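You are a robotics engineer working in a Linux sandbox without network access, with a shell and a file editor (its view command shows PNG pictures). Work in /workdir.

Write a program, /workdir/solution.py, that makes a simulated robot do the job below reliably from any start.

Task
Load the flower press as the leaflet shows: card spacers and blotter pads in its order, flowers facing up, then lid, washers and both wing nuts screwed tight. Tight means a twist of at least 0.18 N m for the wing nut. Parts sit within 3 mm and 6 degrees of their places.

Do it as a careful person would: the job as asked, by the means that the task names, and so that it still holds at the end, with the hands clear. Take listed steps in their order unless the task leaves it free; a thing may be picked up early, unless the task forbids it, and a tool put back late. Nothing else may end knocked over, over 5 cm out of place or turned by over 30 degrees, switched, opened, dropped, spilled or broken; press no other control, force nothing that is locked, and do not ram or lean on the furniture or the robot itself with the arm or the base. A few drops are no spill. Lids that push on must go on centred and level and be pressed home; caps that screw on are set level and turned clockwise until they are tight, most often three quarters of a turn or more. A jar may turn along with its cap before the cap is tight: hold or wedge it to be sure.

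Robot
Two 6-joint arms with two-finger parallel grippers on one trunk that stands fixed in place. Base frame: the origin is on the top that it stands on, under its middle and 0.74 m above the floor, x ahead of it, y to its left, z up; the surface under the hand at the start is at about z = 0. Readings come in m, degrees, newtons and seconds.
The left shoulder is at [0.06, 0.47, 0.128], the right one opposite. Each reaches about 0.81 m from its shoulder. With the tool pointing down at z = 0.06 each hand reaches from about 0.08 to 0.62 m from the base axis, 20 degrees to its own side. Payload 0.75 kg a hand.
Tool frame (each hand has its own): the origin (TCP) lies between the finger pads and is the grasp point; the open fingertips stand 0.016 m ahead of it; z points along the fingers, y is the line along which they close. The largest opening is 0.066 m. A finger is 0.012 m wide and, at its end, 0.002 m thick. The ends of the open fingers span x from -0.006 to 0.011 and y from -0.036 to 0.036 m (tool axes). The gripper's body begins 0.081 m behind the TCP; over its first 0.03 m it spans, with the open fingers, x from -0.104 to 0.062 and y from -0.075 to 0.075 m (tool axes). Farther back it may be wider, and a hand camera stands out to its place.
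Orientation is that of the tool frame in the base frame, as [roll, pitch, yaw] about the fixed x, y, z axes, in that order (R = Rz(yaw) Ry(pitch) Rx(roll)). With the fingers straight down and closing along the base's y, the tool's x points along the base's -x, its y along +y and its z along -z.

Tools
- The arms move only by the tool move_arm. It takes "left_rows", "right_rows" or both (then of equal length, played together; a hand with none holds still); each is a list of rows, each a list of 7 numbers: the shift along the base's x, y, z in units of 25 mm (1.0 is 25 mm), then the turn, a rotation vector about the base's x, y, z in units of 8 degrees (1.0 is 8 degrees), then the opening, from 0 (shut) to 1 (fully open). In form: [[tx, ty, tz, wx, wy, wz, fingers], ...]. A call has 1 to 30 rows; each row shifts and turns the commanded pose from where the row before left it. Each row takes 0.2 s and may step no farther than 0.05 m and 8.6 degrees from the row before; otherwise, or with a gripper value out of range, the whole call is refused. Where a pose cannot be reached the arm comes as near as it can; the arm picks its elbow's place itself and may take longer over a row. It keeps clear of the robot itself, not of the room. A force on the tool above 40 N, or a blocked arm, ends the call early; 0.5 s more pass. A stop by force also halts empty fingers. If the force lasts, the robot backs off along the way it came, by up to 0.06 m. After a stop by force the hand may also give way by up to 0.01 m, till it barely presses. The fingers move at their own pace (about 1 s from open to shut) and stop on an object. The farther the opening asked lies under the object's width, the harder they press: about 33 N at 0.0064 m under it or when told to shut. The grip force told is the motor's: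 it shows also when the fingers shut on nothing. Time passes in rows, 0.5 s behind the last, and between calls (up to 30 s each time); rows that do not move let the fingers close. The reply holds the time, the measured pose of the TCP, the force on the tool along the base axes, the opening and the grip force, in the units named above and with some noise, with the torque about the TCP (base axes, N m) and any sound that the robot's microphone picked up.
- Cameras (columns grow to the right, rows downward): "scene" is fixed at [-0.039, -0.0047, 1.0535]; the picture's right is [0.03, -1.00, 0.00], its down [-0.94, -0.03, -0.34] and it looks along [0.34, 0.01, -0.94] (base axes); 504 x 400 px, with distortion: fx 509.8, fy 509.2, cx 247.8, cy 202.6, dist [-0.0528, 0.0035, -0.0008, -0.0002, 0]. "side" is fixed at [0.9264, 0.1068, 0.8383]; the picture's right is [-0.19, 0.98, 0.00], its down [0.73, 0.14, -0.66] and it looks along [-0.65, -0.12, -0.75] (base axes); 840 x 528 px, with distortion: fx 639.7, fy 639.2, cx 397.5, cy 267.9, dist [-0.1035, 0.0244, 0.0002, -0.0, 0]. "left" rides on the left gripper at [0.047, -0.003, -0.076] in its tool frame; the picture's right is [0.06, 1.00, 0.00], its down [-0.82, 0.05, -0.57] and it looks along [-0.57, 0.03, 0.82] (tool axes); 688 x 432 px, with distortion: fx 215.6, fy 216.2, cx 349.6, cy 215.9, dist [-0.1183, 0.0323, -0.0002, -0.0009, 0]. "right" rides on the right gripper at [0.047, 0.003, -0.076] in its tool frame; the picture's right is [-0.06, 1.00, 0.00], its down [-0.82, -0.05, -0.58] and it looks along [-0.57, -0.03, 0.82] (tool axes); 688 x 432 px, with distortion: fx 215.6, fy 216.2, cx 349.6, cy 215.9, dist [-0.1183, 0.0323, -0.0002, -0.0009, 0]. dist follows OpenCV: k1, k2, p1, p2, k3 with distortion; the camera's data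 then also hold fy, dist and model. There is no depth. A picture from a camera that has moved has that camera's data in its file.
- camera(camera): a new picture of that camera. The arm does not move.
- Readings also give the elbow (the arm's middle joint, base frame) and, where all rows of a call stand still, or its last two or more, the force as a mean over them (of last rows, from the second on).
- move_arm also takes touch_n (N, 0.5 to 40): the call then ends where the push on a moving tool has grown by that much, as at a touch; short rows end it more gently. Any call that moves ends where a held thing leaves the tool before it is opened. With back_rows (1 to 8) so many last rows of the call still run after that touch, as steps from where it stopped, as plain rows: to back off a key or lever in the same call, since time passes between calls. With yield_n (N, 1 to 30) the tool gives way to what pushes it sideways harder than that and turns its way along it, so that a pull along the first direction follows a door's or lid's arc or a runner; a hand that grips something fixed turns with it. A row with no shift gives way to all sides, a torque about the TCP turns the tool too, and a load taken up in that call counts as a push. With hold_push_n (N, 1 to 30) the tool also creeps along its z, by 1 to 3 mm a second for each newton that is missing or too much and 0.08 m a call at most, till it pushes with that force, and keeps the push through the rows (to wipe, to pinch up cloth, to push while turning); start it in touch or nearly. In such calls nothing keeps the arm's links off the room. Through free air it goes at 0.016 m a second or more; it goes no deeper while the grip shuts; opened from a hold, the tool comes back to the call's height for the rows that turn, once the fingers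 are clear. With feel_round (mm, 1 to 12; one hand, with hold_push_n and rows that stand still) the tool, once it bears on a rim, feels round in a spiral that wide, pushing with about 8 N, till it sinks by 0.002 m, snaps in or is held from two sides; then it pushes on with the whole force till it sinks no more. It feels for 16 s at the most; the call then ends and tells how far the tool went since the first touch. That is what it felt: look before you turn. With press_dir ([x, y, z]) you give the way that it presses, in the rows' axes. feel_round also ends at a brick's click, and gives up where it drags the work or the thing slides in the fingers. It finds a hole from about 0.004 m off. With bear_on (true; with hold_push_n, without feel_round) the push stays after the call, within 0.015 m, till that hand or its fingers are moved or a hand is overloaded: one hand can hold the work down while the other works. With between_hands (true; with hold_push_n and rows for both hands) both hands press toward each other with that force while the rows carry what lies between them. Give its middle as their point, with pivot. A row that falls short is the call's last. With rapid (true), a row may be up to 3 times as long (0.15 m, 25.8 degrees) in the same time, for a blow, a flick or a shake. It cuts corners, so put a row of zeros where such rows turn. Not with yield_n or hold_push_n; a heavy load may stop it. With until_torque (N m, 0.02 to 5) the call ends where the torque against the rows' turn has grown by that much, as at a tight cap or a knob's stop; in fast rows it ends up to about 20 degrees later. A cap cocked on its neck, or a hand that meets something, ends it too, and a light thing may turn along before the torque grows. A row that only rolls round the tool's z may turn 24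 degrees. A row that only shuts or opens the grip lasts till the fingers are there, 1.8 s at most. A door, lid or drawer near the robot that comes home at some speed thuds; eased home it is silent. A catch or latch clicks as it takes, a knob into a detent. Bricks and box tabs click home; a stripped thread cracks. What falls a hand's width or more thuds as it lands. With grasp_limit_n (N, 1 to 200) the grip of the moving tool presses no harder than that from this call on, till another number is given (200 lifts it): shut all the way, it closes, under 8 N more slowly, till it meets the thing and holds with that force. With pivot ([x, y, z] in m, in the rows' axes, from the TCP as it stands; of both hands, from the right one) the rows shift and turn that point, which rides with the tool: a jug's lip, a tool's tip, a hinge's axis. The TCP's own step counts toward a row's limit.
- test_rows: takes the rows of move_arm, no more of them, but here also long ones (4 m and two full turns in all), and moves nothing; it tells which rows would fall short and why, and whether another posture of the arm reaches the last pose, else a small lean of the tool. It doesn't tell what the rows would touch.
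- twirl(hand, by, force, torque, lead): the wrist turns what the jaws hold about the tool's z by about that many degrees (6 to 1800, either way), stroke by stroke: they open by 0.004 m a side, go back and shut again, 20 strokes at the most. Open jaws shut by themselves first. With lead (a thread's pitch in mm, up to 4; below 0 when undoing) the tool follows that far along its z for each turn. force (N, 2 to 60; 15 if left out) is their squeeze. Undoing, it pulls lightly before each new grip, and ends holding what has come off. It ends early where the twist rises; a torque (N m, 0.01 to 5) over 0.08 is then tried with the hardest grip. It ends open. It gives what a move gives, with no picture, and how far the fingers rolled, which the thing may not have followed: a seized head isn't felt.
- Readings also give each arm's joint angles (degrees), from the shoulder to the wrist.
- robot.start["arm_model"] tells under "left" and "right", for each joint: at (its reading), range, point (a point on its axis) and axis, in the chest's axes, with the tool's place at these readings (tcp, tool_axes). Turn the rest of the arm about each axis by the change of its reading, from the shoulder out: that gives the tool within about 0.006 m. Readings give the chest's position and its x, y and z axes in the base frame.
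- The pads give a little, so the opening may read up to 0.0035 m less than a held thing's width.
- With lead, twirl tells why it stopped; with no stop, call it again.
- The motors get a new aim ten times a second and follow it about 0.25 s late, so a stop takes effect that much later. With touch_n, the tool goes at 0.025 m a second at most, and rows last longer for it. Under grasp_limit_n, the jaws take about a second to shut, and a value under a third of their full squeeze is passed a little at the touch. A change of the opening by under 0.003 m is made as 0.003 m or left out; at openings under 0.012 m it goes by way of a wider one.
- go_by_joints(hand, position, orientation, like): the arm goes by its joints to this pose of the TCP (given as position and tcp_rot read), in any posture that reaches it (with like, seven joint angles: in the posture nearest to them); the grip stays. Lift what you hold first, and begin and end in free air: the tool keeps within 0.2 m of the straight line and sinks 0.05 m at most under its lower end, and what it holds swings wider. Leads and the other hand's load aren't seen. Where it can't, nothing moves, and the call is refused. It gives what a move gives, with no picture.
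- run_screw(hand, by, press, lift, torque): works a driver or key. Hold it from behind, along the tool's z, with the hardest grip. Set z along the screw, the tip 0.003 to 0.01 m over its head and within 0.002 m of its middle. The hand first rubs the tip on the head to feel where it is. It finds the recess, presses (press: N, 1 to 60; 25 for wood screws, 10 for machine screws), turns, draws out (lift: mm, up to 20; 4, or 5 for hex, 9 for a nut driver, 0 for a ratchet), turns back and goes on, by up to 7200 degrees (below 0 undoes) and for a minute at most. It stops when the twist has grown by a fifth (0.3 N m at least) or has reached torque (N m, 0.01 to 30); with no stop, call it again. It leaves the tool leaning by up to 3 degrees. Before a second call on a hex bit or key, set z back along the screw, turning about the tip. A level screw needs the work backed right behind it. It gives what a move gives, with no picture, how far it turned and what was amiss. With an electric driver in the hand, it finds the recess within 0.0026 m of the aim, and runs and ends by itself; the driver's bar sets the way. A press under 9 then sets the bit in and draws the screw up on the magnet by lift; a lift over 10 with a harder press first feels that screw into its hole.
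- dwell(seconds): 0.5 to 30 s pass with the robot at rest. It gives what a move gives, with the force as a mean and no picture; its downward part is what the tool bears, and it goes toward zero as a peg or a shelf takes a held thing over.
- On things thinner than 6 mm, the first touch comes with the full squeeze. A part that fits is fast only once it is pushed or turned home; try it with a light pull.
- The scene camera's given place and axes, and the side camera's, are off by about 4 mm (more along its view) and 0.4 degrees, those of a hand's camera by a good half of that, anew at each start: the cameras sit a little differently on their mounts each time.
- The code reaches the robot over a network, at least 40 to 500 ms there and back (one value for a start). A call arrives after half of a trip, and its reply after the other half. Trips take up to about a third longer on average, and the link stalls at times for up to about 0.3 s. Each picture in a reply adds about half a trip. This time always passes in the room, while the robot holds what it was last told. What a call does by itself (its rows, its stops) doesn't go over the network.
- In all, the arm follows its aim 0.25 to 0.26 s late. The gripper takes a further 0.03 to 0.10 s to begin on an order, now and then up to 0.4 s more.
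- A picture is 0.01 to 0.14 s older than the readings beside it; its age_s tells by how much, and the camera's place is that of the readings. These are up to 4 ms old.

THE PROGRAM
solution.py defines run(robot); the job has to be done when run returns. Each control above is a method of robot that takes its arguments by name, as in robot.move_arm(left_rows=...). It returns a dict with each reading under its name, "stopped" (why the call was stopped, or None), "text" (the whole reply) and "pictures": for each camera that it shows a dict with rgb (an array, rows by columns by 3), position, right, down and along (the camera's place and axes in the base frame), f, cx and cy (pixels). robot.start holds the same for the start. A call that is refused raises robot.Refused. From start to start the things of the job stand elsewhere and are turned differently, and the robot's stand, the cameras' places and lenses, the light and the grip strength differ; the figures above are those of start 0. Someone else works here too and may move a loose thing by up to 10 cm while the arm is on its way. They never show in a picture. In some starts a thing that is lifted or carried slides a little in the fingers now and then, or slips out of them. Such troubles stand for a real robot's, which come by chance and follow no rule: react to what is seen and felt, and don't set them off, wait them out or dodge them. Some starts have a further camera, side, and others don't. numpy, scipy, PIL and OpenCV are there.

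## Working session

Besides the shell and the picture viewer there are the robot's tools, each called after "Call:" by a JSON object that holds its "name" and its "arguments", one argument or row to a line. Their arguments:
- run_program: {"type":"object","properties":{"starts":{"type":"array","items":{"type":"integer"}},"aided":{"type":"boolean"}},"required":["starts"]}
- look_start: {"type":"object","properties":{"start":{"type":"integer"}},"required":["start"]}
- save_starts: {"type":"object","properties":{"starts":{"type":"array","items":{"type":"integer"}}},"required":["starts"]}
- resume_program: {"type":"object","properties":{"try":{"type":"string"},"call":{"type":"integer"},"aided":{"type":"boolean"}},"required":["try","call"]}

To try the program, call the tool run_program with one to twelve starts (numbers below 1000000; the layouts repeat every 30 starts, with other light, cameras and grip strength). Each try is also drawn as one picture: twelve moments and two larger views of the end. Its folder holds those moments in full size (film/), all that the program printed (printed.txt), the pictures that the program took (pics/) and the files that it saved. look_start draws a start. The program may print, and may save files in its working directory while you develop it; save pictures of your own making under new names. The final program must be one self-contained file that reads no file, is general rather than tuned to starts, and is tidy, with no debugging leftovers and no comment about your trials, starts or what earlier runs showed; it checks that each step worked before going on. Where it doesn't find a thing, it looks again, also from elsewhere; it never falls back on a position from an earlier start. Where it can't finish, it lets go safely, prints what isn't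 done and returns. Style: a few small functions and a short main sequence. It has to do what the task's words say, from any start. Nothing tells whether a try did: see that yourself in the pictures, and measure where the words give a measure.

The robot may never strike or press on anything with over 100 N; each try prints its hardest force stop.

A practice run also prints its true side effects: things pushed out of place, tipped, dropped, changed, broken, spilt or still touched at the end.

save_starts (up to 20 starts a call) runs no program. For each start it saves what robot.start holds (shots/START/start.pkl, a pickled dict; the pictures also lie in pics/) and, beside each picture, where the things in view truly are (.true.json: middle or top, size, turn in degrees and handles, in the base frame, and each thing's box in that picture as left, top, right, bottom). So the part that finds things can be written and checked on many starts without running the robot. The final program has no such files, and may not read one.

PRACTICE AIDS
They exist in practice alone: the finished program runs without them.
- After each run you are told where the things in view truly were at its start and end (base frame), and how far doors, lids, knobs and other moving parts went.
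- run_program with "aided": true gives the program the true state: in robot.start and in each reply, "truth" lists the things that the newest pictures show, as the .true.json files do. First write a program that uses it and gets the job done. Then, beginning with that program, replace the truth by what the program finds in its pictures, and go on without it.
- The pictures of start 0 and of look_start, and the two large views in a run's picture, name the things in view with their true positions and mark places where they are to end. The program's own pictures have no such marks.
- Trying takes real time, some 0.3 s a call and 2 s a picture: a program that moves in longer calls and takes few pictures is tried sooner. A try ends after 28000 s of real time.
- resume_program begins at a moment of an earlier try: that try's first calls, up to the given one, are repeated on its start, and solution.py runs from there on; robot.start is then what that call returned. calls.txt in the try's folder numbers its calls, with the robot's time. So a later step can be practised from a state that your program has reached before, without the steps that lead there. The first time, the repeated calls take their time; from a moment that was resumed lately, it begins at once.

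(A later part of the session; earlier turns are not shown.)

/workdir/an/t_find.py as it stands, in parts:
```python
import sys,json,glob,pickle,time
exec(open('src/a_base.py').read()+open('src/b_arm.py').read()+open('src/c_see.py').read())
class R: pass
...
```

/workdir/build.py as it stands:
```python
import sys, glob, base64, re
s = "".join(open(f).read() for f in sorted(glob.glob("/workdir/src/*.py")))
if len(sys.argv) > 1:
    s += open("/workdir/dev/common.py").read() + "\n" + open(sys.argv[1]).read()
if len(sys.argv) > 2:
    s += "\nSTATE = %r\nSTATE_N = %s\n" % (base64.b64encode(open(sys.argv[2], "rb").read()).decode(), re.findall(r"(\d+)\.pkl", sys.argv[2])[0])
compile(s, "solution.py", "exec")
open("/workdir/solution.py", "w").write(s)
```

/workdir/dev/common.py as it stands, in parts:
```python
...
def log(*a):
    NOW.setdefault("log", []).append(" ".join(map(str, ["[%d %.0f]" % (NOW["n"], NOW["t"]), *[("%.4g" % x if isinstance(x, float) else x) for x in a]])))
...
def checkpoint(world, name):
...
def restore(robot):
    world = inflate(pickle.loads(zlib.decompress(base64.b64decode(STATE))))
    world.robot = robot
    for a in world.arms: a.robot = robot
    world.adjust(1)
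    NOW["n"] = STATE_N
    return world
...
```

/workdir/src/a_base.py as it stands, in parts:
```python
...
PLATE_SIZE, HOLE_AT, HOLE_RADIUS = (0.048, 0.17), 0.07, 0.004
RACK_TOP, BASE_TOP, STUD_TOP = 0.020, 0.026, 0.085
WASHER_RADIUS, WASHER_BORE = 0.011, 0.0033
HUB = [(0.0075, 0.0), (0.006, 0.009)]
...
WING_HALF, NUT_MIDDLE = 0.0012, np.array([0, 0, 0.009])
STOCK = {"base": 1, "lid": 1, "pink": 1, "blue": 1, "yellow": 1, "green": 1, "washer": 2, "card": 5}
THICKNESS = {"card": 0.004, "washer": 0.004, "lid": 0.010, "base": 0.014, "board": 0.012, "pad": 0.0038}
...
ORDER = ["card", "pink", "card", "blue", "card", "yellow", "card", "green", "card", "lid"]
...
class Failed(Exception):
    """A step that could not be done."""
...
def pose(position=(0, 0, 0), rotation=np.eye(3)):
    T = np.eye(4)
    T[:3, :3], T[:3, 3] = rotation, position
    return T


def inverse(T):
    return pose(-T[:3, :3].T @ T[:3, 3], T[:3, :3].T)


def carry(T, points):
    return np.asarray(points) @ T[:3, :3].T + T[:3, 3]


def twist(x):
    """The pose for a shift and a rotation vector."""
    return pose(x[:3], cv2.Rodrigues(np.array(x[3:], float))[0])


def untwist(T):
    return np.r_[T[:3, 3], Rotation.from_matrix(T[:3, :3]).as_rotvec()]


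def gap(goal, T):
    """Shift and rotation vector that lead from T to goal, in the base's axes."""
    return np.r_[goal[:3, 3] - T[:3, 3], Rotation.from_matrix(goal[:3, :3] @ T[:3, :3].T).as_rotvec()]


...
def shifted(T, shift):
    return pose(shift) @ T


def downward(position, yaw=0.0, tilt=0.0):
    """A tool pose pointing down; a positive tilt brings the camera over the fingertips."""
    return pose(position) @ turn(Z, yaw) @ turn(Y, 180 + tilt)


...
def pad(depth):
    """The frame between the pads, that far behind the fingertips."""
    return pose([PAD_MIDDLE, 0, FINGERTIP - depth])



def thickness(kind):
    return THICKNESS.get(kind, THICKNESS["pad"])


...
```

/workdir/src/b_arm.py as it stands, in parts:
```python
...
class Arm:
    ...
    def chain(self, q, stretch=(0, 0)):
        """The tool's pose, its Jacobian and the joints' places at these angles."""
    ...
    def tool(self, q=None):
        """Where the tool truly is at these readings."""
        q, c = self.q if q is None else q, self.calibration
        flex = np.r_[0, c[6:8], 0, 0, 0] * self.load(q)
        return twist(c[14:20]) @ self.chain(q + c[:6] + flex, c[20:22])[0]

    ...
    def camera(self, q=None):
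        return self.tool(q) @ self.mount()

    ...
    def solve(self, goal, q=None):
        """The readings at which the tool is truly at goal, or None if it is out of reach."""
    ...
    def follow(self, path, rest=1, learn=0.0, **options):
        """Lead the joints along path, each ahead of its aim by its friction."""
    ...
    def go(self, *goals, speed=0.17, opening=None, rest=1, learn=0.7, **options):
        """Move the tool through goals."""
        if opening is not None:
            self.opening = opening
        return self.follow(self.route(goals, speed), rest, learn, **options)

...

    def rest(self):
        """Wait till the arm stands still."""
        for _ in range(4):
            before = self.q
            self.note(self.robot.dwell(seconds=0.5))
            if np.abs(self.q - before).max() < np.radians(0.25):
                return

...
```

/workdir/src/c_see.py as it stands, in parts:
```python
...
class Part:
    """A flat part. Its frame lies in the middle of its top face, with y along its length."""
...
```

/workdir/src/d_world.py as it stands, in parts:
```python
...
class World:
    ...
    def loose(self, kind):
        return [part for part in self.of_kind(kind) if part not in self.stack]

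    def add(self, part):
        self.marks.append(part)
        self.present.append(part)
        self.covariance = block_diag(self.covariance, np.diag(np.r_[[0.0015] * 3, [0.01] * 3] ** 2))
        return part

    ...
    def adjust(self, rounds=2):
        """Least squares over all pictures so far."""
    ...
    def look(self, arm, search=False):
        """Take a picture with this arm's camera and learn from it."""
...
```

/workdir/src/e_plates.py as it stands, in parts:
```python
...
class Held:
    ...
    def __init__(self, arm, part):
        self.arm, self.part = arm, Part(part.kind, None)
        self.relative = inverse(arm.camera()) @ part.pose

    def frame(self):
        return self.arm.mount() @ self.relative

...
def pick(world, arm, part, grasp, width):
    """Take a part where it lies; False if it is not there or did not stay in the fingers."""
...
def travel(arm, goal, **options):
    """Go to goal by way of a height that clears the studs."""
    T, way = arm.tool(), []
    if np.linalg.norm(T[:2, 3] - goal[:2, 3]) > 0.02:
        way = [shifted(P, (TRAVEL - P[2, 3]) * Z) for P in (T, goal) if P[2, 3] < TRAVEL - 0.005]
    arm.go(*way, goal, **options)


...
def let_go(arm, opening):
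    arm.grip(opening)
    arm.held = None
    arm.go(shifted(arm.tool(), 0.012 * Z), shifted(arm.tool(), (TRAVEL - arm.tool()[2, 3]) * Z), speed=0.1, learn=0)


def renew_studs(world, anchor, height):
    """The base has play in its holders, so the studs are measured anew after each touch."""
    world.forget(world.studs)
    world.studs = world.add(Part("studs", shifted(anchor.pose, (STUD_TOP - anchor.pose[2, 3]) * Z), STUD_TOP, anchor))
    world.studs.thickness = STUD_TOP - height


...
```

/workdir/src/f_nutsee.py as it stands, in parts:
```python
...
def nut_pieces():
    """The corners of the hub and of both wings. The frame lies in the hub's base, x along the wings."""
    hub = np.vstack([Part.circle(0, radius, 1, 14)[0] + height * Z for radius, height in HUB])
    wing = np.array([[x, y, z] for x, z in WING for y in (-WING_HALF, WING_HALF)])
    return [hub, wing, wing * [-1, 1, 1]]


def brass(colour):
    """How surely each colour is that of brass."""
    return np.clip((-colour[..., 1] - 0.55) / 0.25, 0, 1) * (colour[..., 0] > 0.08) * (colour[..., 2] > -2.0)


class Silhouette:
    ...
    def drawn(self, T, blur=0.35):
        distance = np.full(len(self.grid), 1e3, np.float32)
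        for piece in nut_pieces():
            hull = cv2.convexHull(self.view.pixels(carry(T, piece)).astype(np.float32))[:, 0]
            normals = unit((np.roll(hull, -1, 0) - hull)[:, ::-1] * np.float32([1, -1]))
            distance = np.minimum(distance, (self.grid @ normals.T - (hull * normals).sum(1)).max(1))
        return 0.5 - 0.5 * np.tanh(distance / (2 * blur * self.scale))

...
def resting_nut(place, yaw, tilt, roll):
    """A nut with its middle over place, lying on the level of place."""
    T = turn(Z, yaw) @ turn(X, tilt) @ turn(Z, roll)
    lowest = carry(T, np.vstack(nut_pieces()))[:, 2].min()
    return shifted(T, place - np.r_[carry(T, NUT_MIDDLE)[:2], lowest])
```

View /workdir/v/a.png

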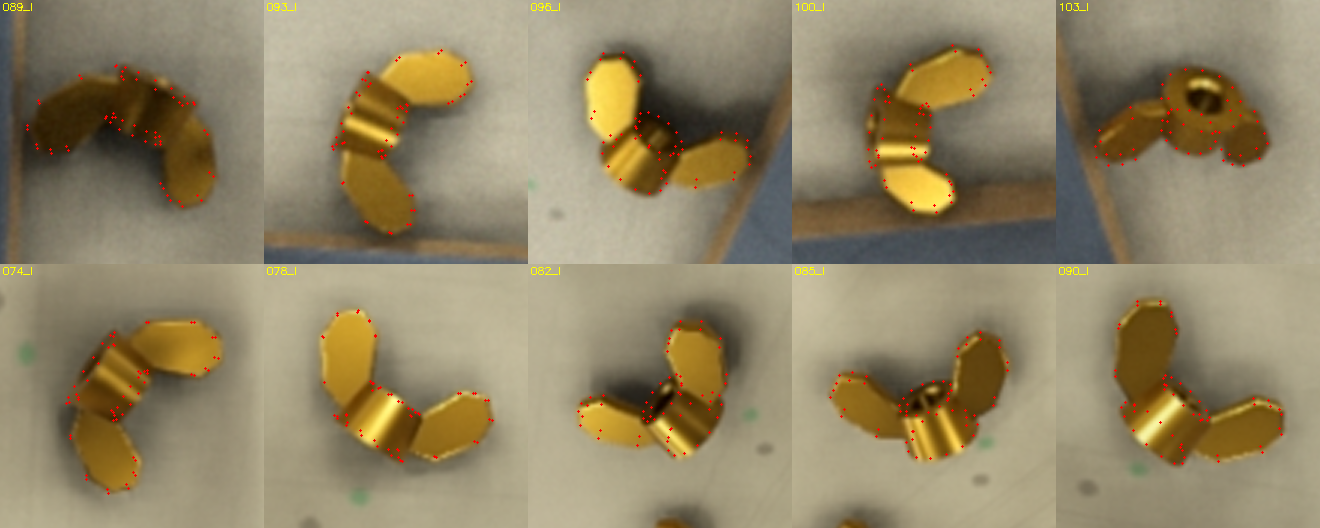

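```bash
cd /workdir
python3 - <<'E'
s=open('src/a_base.py').read()
a=s.index("HUB = "); b=s.index("STOCK = {")
s=s[:a]+'''HUB = [(0.0074, 0.0), (0.0056, 0.0087)]
WING = np.array([(5.6, 1.4), (12, 4), (16.7, 10.4), (16.8, 15.3), (14, 18.2), (11.3, 18), (8.8, 15.5),
                 (4.5, 7.6)]) / 1000
WING_HALF, NUT_SPAN = 0.0012, 0.0335
NUT_MIDDLE, NUT_GRIP = np.array([0, 0, 0.009]), np.array([0, 0, 0.0128])
'''+s[b:]
open('src/a_base.py','w').write(s)

s=open('src/f_nutsee.py').read()
s=s.replace('''def brass(colour):''','''NUT_PIECES = nut_pieces()


def brass(colour):''').replace("for piece in nut_pieces():","for piece in NUT_PIECES:").replace("np.vstack(nut_pieces())","np.vstack(NUT_PIECES)")
open('src/f_nutsee.py','w').write(s)

s=open('src/b_arm.py').read()
s=s.replace('''    def rest(self):''','''    def peck(self, goal, rise=0.007, touching=False):
        """Come down on goal from above, the same way each time, and learn from the error."""
        top, end = self.solve(shifted(goal, rise * Z), self.q), self.solve(goal, self.q)
        if top is None or end is None:
            raise Failed(f"the {self.name} hand cannot reach {goal[:3, 3].round(3)}")
        aside = np.radians([0.5, 0, 0, 0.7, 0, 0.7])
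        path = [top + k * aside for k in (0, 0, 1, 0.5, 0.15, 0)]
        stopped = self.follow(path + [top + k * (end - top) for k in (0.25, 0.5, 0.7, 0.87, 1)], rest=0)
        error = gap(goal, self.tool()) * ([1, 1, 0, 0, 0, 0] if touching else 1)
        if not stopped:
            self.bias = self.bias + 0.65 * np.linalg.solve(self.chain(self.q)[1], error)

    def rest(self):''')
open('src/b_arm.py','w').write(s)
E
cat > src/g_nuts.py <<'E'

# ---------------------------------------------------------------- washers

def stud(world, side):
    return carry(world.studs.pose, [0, side * HOLE_AT, 0])


def set_on_stud(world, arm, side, depth):
    """Bring the held washer or nut down on a stud till it has sunk by depth; whether it did."""
    held = arm.held

    def goal(height, offset=(0, 0)):
        T = held.pose()
        T = pose(T[:3, 3]) @ twist(np.r_[0, 0, 0, np.cross(T[:3, 2], Z)]) @ pose(rotation=T[:3, :3])
        T[:3, 3] = np.r_[stud(world, side)[:2] + offset, height - held.bottom]
        return T @ inverse(held.frame())

    def error():
        return np.r_[stud(world, side)[:2], STUD_TOP] - carry(held.pose(), held.bottom * Z)

    travel(arm, shifted(goal(STUD_TOP + 0.015), [-0.025, 0, 0]))
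    world.look(arm)
    arm.go(goal(STUD_TOP + 0.012), speed=0.05)
    if not world.look(arm).in_hand:
        return False
    log("held", untwist(held.frame()) * 1e3, "studs", untwist(inverse(world.stack[0].pose) @ world.studs.pose) * 1e3)
    hover, touch = goal(STUD_TOP + 0.003), goal(STUD_TOP - depth - 0.001)
    for _ in range(5):
        arm.peck(hover)
        log("hover", error() * 1e3)
        if np.linalg.norm(error()[:2]) < 0.0007 and abs(error()[2] + 0.003) < 0.0015:
            break
    for attempt in range(12):
        offset = 0.0008 * (attempt > 2) * np.array([np.cos(2.4 * attempt), np.sin(2.4 * attempt), 0])
        if attempt == 0:
            arm.go(touch, speed=0.012, learn=0)
        else:
            arm.peck(shifted(touch, offset), rise=depth + 0.006, touching=True)
        log("peck", error() * 1e3, arm.force)
        if error()[2] > depth - 0.001:
            return True
    return False


def stack_washer(world, side):
    arm = world.arms[side < 0]
    part = min(world.loose("washer"), key=lambda p: -p.pose[1, 3] * side)

    def grasp():
        return downward(carry(part.pose, [0, 0, -0.002]), 90 * side, 15) @ inverse(pad(0.005))

    if not pick(world, arm, part, grasp, 2 * WASHER_RADIUS):
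        raise Failed("pick washer")
    if not set_on_stud(world, arm, side, 0.004):
        raise Failed("set washer")
    height = world.stack[len(ORDER)].height + THICKNESS["washer"]
    arm.go(shifted(arm.tool(), (height + 0.005 - arm.held.pose()[2, 3]) * Z), speed=0.02, learn=0)
    let_go(arm, 0.04)
    renew_studs(world, world.studs, height)
    washer = world.add(Part("washer", pose([*stud(world, side)[:2], height]), height))
    world.stack.append(washer)
    log("placed washer", washer in world.look(arm).seen, (washer.pose[:3, 3] - stud(world, side)) * 1e3)
E
python3 - <<'E'
s=open('/workdir/src/e_plates.py').read()
s=s.replace('''        self.relative = inverse(arm.camera()) @ part.pose
''','''        self.relative, self.bottom = inverse(arm.camera()) @ part.pose, -part.thickness
''')
open('/workdir/src/e_plates.py','w').write(s)
E
cat > dev/t4.py <<'E'
def main(robot):
    world = restore(robot)
    h = BASE_TOP
    for p in world.stack:
        h += thickness(p.kind) if p.kind != "base" else 0
        p.height = h
    world.studs.thickness = STUD_TOP - h
    world.adjust(3)
    for side in (-1, 1):
        stack_washer(world, side)
    checkpoint(world, "washers")
E
python3 build.py dev/t4.py runs/011_start2/state_lid_337.pkl
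```

```text
(no output)
```

Call:
{"name": "resume_program", "arguments": {
  "try": "011_start2",
  "call": 337,
  "aided": true
}}

```text
start 2: the program ran to its end; ended at 626 s after 50 calls; force stops 0; side effects: none; picture: runs/013_start2/film.png
truly, at the start (base frame, m): card spacer middle [0.342, 0.235, 0.022], turned -90.0 degrees; blotter pad middle [0.419, -0.345, 0.022], turned -90.0 degrees; card spacer middle [0.265, -0.345, 0.022], turned -90.0 degrees; blotter pad middle [0.265, 0.235, 0.022], turned -90.0 degrees; card spacer middle [0.496, 0.235, 0.022], turned -90.0 degrees; blotter pad middle [0.42, -0.055, 0.022], turned -90.0 degrees; card spacer middle [0.342, -0.345, 0.022], turned -90.0 degrees; blotter pad middle [0.419, 0.235, 0.022], turned -90.0 degrees; card spacer middle [0.496, -0.345, 0.022], turned -90.0 degrees; press lid middle [0.498, -0.055, 0.025], turned -90.0 degrees; nylon washer middle [0.41, 0.092, 0.022], turned -90.0 degrees; nylon washer middle [0.41, -0.202, 0.022], turned -90.0 degrees; wing nut middle [0.285, -0.086, 0.017], turned 96.0 degrees; wing nut middle [0.206, -0.405, 0.006], turned -121.0 degrees; press base middle [0.33, -0.055, 0.049], turned -90.0 degrees; flower press board middle [0.38, -0.055, 0.01], turned -90.0 degrees
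truly, at the end (base frame, m): card spacer middle [0.331, -0.057, 0.059], turned -91.0 degrees; blotter pad middle [0.331, -0.055, 0.032], turned -91.0 degrees; card spacer middle [0.329, -0.055, 0.028], turned -91.0 degrees; blotter pad middle [0.33, -0.056, 0.04], turned -90.0 degrees; card spacer middle [0.331, -0.055, 0.044], turned -91.0 degrees; blotter pad middle [0.331, -0.056, 0.047], turned -91.0 degrees; card spacer middle [0.33, -0.055, 0.036], turned -91.0 degrees; blotter pad middle [0.331, -0.057, 0.055], turned -91.0 degrees; card spacer middle [0.33, -0.055, 0.051], turned -91.0 degrees; press lid middle [0.331, -0.057, 0.066], turned -91.0 degrees; nylon washer middle [0.331, 0.014, 0.073], turned -90.0 degrees; nylon washer middle [0.33, -0.126, 0.073], turned -88.0 degrees; wing nut middle [0.285, -0.086, 0.017], turned 96.0 degrees; wing nut middle [0.205, -0.406, 0.006], turned -121.0 degrees; press base middle [0.33, -0.056, 0.049], turned -90.0 degrees; flower press board middle [0.38, -0.055, 0.01], turned -90.0 degrees
```

```bash
cd /workdir; ls; wc -l src/*.py dev/*.py; cat src/a_base.py src/b_arm.py
```

```text
an
build.py
crop.py
dev
exp_fr.py
mm.py
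mont.py
pics
runs
shots
solution.py
src
start0
t.py
tab.py
v
  122 src/a_base.py
  208 src/b_arm.py
  301 src/c_see.py
  194 src/d_world.py
  171 src/e_plates.py
   66 src/f_nutsee.py
   62 src/g_nuts.py
   88 dev/common.py
   19 dev/t1.py
   29 dev/t2.py
   20 dev/t3.py
   11 dev/t4.py
 1291 total
"""Load the flower press: spacers and pads in the leaflet's order, lid, washers, wing nuts.

The hand cameras find the parts and, in the same filter, calibrate the arms. Every part is
measured again in the fingers before it is set on the studs.
"""
import cv2
import numpy as np
from scipy.linalg import block_diag
from scipy.optimize import least_squares
from scipy.spatial.transform import Rotation

# Sizes of the kit (m).
BOARD_SIZE, BOARD_TOP = (0.31, 0.84), 0.012
PLATE_SIZE, HOLE_AT, HOLE_RADIUS = (0.048, 0.17), 0.07, 0.004
RACK_TOP, BASE_TOP, STUD_TOP = 0.020, 0.026, 0.085
WASHER_RADIUS, WASHER_BORE = 0.011, 0.0033
HUB = [(0.0074, 0.0), (0.0056, 0.0087)]
WING = np.array([(5.6, 1.4), (12, 4), (16.7, 10.4), (16.8, 15.3), (14, 18.2), (11.3, 18), (8.8, 15.5),
                 (4.5, 7.6)]) / 1000
WING_HALF, NUT_SPAN = 0.0012, 0.0335
NUT_MIDDLE, NUT_GRIP = np.array([0, 0, 0.009]), np.array([0, 0, 0.0128])
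STOCK = {"base": 1, "lid": 1, "pink": 1, "blue": 1, "yellow": 1, "green": 1, "washer": 2, "card": 5}
THICKNESS = {"card": 0.004, "washer": 0.004, "lid": 0.010, "base": 0.014, "board": 0.012, "pad": 0.0038}

# Colours relative to the board's: log(red/green), log(blue/green), log(green).
PALETTE = {
    "card": (0.45, -0.52, -0.03), "pink": (0.44, 0.11, 0.32), "blue": (-0.25, 0.17, 0.47),
    "yellow": (0.13, -0.85, 0.68), "green": (-0.20, -0.40, 0.57), "wood": (0.24, -0.44, 0.50),
    "table": (0.12, -0.22, 0.49), "board": (0.0, 0.0, 0.0), "white": (0.10, -0.12, 0.70),
}

# The gripper (m) and the joints (rad).
FULL_OPENING, FINGERTIP, PAD_MIDDLE = 0.066, 0.016, 0.003
FRICTION = np.radians([0.20, 0.65, 0.30, 0.10, 0.10, 0.20])
SAG = np.radians([0.0, -0.11, -0.095, 0.0, 0.0, 0.0])
SQUEEZE, TRAVEL = 200, 0.125
X, Y, Z = np.eye(3)

ORDER = ["card", "pink", "card", "blue", "card", "yellow", "card", "green", "card", "lid"]
# Where a hand looks from: ahead of the press, beside it on its own side, height, yaw, tilt.
LOOKOUTS = [(0.06, 0.06, 0.17, 90, 22), (0.12, 0.27, 0.15, 90, 20), (-0.03, 0.27, 0.15, 90, 10),
            (0.0, 0.24, 0.17, -50, 10), (-0.02, 0.20, 0.19, 0, 15), (-0.05, 0.05, 0.16, 20, 5)]


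class Failed(Exception):
    """A step that could not be done."""


# ---------------------------------------------------------------- poses

def pose(position=(0, 0, 0), rotation=np.eye(3)):
    T = np.eye(4)
    T[:3, :3], T[:3, 3] = rotation, position
    return T


def inverse(T):
    return pose(-T[:3, :3].T @ T[:3, 3], T[:3, :3].T)


def carry(T, points):
    return np.asarray(points) @ T[:3, :3].T + T[:3, 3]


def twist(x):
    """The pose for a shift and a rotation vector."""
    return pose(x[:3], cv2.Rodrigues(np.array(x[3:], float))[0])


def untwist(T):
    return np.r_[T[:3, 3], Rotation.from_matrix(T[:3, :3]).as_rotvec()]


def gap(goal, T):
    """Shift and rotation vector that lead from T to goal, in the base's axes."""
    return np.r_[goal[:3, 3] - T[:3, 3], Rotation.from_matrix(goal[:3, :3] @ T[:3, :3].T).as_rotvec()]


def adjoint(T):
    """Turns a small twist in the frame T into one in the frame that T is given in."""
    R, p = T[:3, :3], T[:3, 3]
    return np.block([[R, np.cross(p, R.T).T], [np.zeros((3, 3)), R]])


def turn(axis, degrees):
    return twist(np.r_[0, 0, 0, np.radians(degrees) * np.asarray(axis, float)])


def shifted(T, shift):
    return pose(shift) @ T


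def downward(position, yaw=0.0, tilt=0.0):
    """A tool pose pointing down; a positive tilt brings the camera over the fingertips."""
    return pose(position) @ turn(Z, yaw) @ turn(Y, 180 + tilt)


def heading(vector):
    return np.degrees(np.arctan2(vector[1], vector[0]))


def wrap(degrees, period=360):
    return (degrees + period / 2) % period - period / 2


def unit(v):
    return v / (np.linalg.norm(v, axis=-1, keepdims=True) + 1e-12)


def pad(depth):
    """The frame between the pads, that far behind the fingertips."""
    return pose([PAD_MIDDLE, 0, FINGERTIP - depth])



def thickness(kind):
    return THICKNESS.get(kind, THICKNESS["pad"])


def stored_height(kind):
    """The height of a part's top face where the kit holds it ready."""
    return BASE_TOP if kind == "base" else RACK_TOP + thickness(kind)

# ---------------------------------------------------------------- arms

class Arm:
    """One arm: its kinematics, their calibration, and moves that allow for joint friction."""

    MOVING = [0, 1, 3, 4, 5, 6]
    # Joint zeros, flex under gravity, camera mount, foot of the arm, link lengths.
    SIGMA = np.r_[[0.045] * 6, [0.001] * 2, [0.003] * 3, [0.004] * 3, [0.0015] * 3, [0.004] * 3,
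                  [0.0006] * 2]

    def __init__(self, robot, name):
        start = robot.start
        model = start["arm_model"][name]
        chest = pose(start["chest position"], np.array(start["chest axes"]).T)
        self.robot, self.name, self.side = robot, name, 1 if name == "left" else -1
        self.zero = np.radians(model["at"])[self.MOVING]
        self.limits = np.radians(model["range"])[self.MOVING]
        self.points = carry(chest, np.array(model["point"])[self.MOVING])
        self.axes = unit(np.array(model["axis"])[self.MOVING]) @ chest[:3, :3].T
        self.home = chest @ pose(model["tcp"], Rotation.from_matrix(np.array(model["tool_axes"]).T).as_matrix())
        self.nominal_mount = inverse(self.home) @ camera_pose(start["pictures"][name])
        self.calibration = np.zeros(len(self.SIGMA))
        self.bias, self.lead = np.zeros(6), np.zeros(6)
        self.opening, self.held, self.white = FULL_OPENING, None, None
        self.note(start)
        self.command = self.chain(self.q)[0]

    def chain(self, q, stretch=(0, 0)):
        """The tool's pose, its Jacobian and the joints' places at these angles."""
        T, axes, points = np.eye(4), [], []
        for j, (axis, point, angle) in enumerate(zip(self.axes, self.points, q - self.zero)):
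            if j in (2, 4):
                T = T @ pose(unit(point - self.points[j // 2]) * stretch[j // 4])
            axes.append(T[:3, :3] @ axis)
            points.append(T[:3, :3] @ point + T[:3, 3])
            R = cv2.Rodrigues(axis * angle)[0]
            T = T @ pose(point - R @ point, R)
        T, axes, points = T @ self.home, np.array(axes), np.array(points)
        return T, np.vstack([np.cross(axes, T[:3, 3] - points).T, axes.T]), points

    def load(self, q):
        """The torque of gravity on shoulder and elbow, for 1 kg each at elbow, wrist and hand."""
        T, J, points = self.chain(q)
        masses = np.array([points[2], points[4], carry(T, [0, 0, -0.11])])
        torque = [np.cross(masses - points[j], -9.8 * Z).sum(0) @ J[3:, j] for j in (1, 2)]
        return np.r_[0, torque, 0, 0, 0]

    def tool(self, q=None):
        """Where the tool truly is at these readings."""
        q, c = self.q if q is None else q, self.calibration
        flex = np.r_[0, c[6:8], 0, 0, 0] * self.load(q)
        return twist(c[14:20]) @ self.chain(q + c[:6] + flex, c[20:22])[0]

    def mount(self):
        return self.nominal_mount @ twist(self.calibration[8:14])

    def camera(self, q=None):
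        return self.tool(q) @ self.mount()

    def camera_slopes(self, q):
        """The twist of the camera, in the base frame, for a change of each calibration value."""
        _, J, points = self.chain(q + self.calibration[:6])
        joints = np.vstack([np.cross(points, J[3:].T).T, J[3:]])
        links = np.vstack([unit(points[[2, 4]] - points[[1, 2]]).T, np.zeros((3, 2))])
        return np.hstack([joints, (joints * self.load(q))[:, 1:3], adjoint(self.camera(q)), np.eye(6), links])

    def solve(self, goal, q=None):
        """The readings at which the tool is truly at goal, or None if it is out of reach."""
        if q is None:
            wrist = carry(goal, [0, 0, -0.2]) - self.points[0]
            q = np.radians([heading(wrist) * self.axes[0, 2], 10, 90, 0, 80, 0])
            for _ in range(12):
                T, J, _ = self.chain(q)
                error = np.r_[goal[:3, 3] - T[:3, 3], 0.3 * np.cross(T[:3, 2], goal[:3, 2])]
                J = np.vstack([J[:3], 0.3 * (J[3:] - np.outer(T[:3, 2], T[:3, 2] @ J[3:]))])
                q = q + np.clip(np.linalg.solve(J.T @ J + 1e-3 * np.eye(6), J.T @ error), -0.4, 0.4)
            T, J, _ = self.chain(q)
            q[5] = np.radians(wrap(np.degrees(gap(goal, T)[3:] @ J[3:, 5])))
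        for _ in range(25):
            error = gap(goal, self.tool(q))
            if np.abs(error).max() < 2e-5:
                margin = np.radians([3, 3, 18, 3, 3, 5])
                inside = (q > self.limits[:, 0] + margin) & (q < self.limits[:, 1] - margin)
                return q if inside.all() else None
            J = self.chain(q)[1]
            q = q + np.clip(np.linalg.solve(J.T @ J + 1e-6 * np.eye(6), J.T @ error), -0.3, 0.3)
        return None

    def note(self, reply):
        """Take over the readings of a reply."""
        name = self.name
        q = np.radians(reply[name + "_joint angles"])[self.MOVING]
        read = pose(reply[name + "_position"],
                    Rotation.from_euler("xyz", reply[name + "_tcp_rot"], degrees=True).as_matrix())
        T, J, _ = self.chain(q)
        weight = 1 / np.r_[[1e-4] * 3, [8e-4] * 3] ** 2
        self.q = q + np.linalg.solve(J.T @ (J * weight[:, None]) + np.eye(6) / 8e-4 ** 2,
                                     J.T @ (weight * gap(read, T)))
        self.width, self.squeeze = reply[name + "_width"], reply[name + "_gripper_force"]
        self.force, self.torque = np.array(reply[name + "_force"]), np.array(reply[name + "_torque"])

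    def send(self, commands, **options):
        """Play commanded poses, one a row; the reason for a stop, or None."""
        rows, last = [], self.command
        for T in commands:
            step = gap(T, last)
            roll = abs(step[3:] @ last[:3, 2])
            most = 23 if np.linalg.norm(step[3:]) - roll < 1e-9 else 8.4
            count = int(max(np.linalg.norm(step[:3]) / 0.048, np.degrees(np.linalg.norm(step[3:])) / most)) + 1
            row = np.r_[step[:3] / 0.025, np.degrees(step[3:]) / 8] / count
            rows += [row.tolist() + [float(np.clip(self.opening / FULL_OPENING, 0, 1))]] * count
            last = T
        for first in range(0, len(rows), 30):
            reply = self.robot.move_arm(**{self.name + "_rows": rows[first:first + 30]}, **options)
            self.note(reply)
            if reply["stopped"]:
                self.command = self.chain(self.q + SAG * self.load(self.q) + self.bias)[0]
                return reply["stopped"]
        self.command = last
        return None

    def follow(self, path, rest=1, learn=0.0, **options):
        """Lead the joints along path, each ahead of its aim by its friction."""
        commands, last = [], self.q
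        for i, q in enumerate(path):
            ahead = path[min(i + 1, len(path) - 1)]
            self.lead = np.clip(self.lead + (ahead - last) / np.radians(0.07), -1, 1)
            aim = q + SAG * self.load(q) + self.bias + FRICTION * self.lead
            commands.append(self.chain(aim)[0])
            last = q
        stopped = self.send(commands + commands[-1:] * rest, **options)
        if not stopped:
            self.bias = self.bias + learn * np.clip(path[-1] - self.q, -0.03, 0.03)
        return stopped

    def route(self, goals, speed):
        """Joint angles, one set a row, on straight lines through goals, easing in at the last."""
        path, q, T = [], self.q, self.tool()
        for goal in goals:
            near = np.linalg.norm(gap(goal, T)[3:]) < 0.5
            end = self.solve(goal, q) if near else None
            end = self.solve(goal) if end is None else end
            if end is None:
                raise Failed(f"the {self.name} hand cannot reach {goal[:3, 3].round(3)}")
            shift = goal[:3, 3] - T[:3, 3]
            rows = max(np.linalg.norm(shift) / (0.2 * speed), np.abs(end - q).max() / np.radians(7.5))
            parts = np.linspace(0, 1, int(rows) + 2)[1:]
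            if goal is goals[-1] and rows > 1:
                parts = np.sin(np.linspace(0, np.pi / 2, int(1.35 * rows) + 2)[1:])
            for part in parts:
                between = q + part * (end - q)
                straight = self.solve(pose(T[:3, 3] + part * shift, self.tool(between)[:3, :3]), between)
                path.append(between if straight is None else straight)
            q, T = end, goal
        return path

    def go(self, *goals, speed=0.17, opening=None, rest=1, learn=0.7, **options):
        """Move the tool through goals."""
        if opening is not None:
            self.opening = opening
        return self.follow(self.route(goals, speed), rest, learn, **options)

    def settle(self, goal, frame=np.eye(4), within=(0.0007, 0.001, 1.0), tries=6):
        """Correct until frame, which rides on the tool, is at goal: sideways, in height, in degrees."""
        for attempt in range(tries + 1):
            error = gap(goal, self.tool() @ frame)
            sizes = np.linalg.norm(error[:2]), abs(error[2]), np.degrees(np.linalg.norm(error[3:]))
            if np.all(np.array(sizes) < within):
                return True
            if attempt < tries:
                self.go(goal @ inverse(frame), speed=0.04, rest=1, learn=0.6)
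        return False

    def peck(self, goal, rise=0.007, touching=False):
        """Come down on goal from above, the same way each time, and learn from the error."""
        top, end = self.solve(shifted(goal, rise * Z), self.q), self.solve(goal, self.q)
        if top is None or end is None:
            raise Failed(f"the {self.name} hand cannot reach {goal[:3, 3].round(3)}")
        aside = np.radians([0.5, 0, 0, 0.7, 0, 0.7])
        path = [top + k * aside for k in (0, 0, 1, 0.5, 0.15, 0)]
        stopped = self.follow(path + [top + k * (end - top) for k in (0.25, 0.5, 0.7, 0.87, 1)], rest=0)
        error = gap(goal, self.tool()) * ([1, 1, 0, 0, 0, 0] if touching else 1)
        if not stopped:
            self.bias = self.bias + 0.65 * np.linalg.solve(self.chain(self.q)[1], error)

    def rest(self):
        """Wait till the arm stands still."""
        for _ in range(4):
            before = self.q
            self.note(self.robot.dwell(seconds=0.5))
            if np.abs(self.q - before).max() < np.radians(0.25):
                return

    def grip(self, opening, **options):
        """Open or shut the fingers where the hand stands."""
        self.opening = opening
        return self.send([self.command] * 2, **options)

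    def resync(self):
        """In free air, make the commanded pose a known one."""
        T = self.chain(self.q + SAG * self.load(self.q))[0]
        angles = Rotation.from_matrix(T[:3, :3]).as_euler("xyz", degrees=True)
        like = np.insert(np.degrees(self.q), 2, 0.0)
        self.note(self.robot.go_by_joints(hand=self.name, position=T[:3, 3].tolist(),
                                          orientation=angles.tolist(), like=like.tolist()))
        self.command, self.bias = T, np.zeros(6)
```

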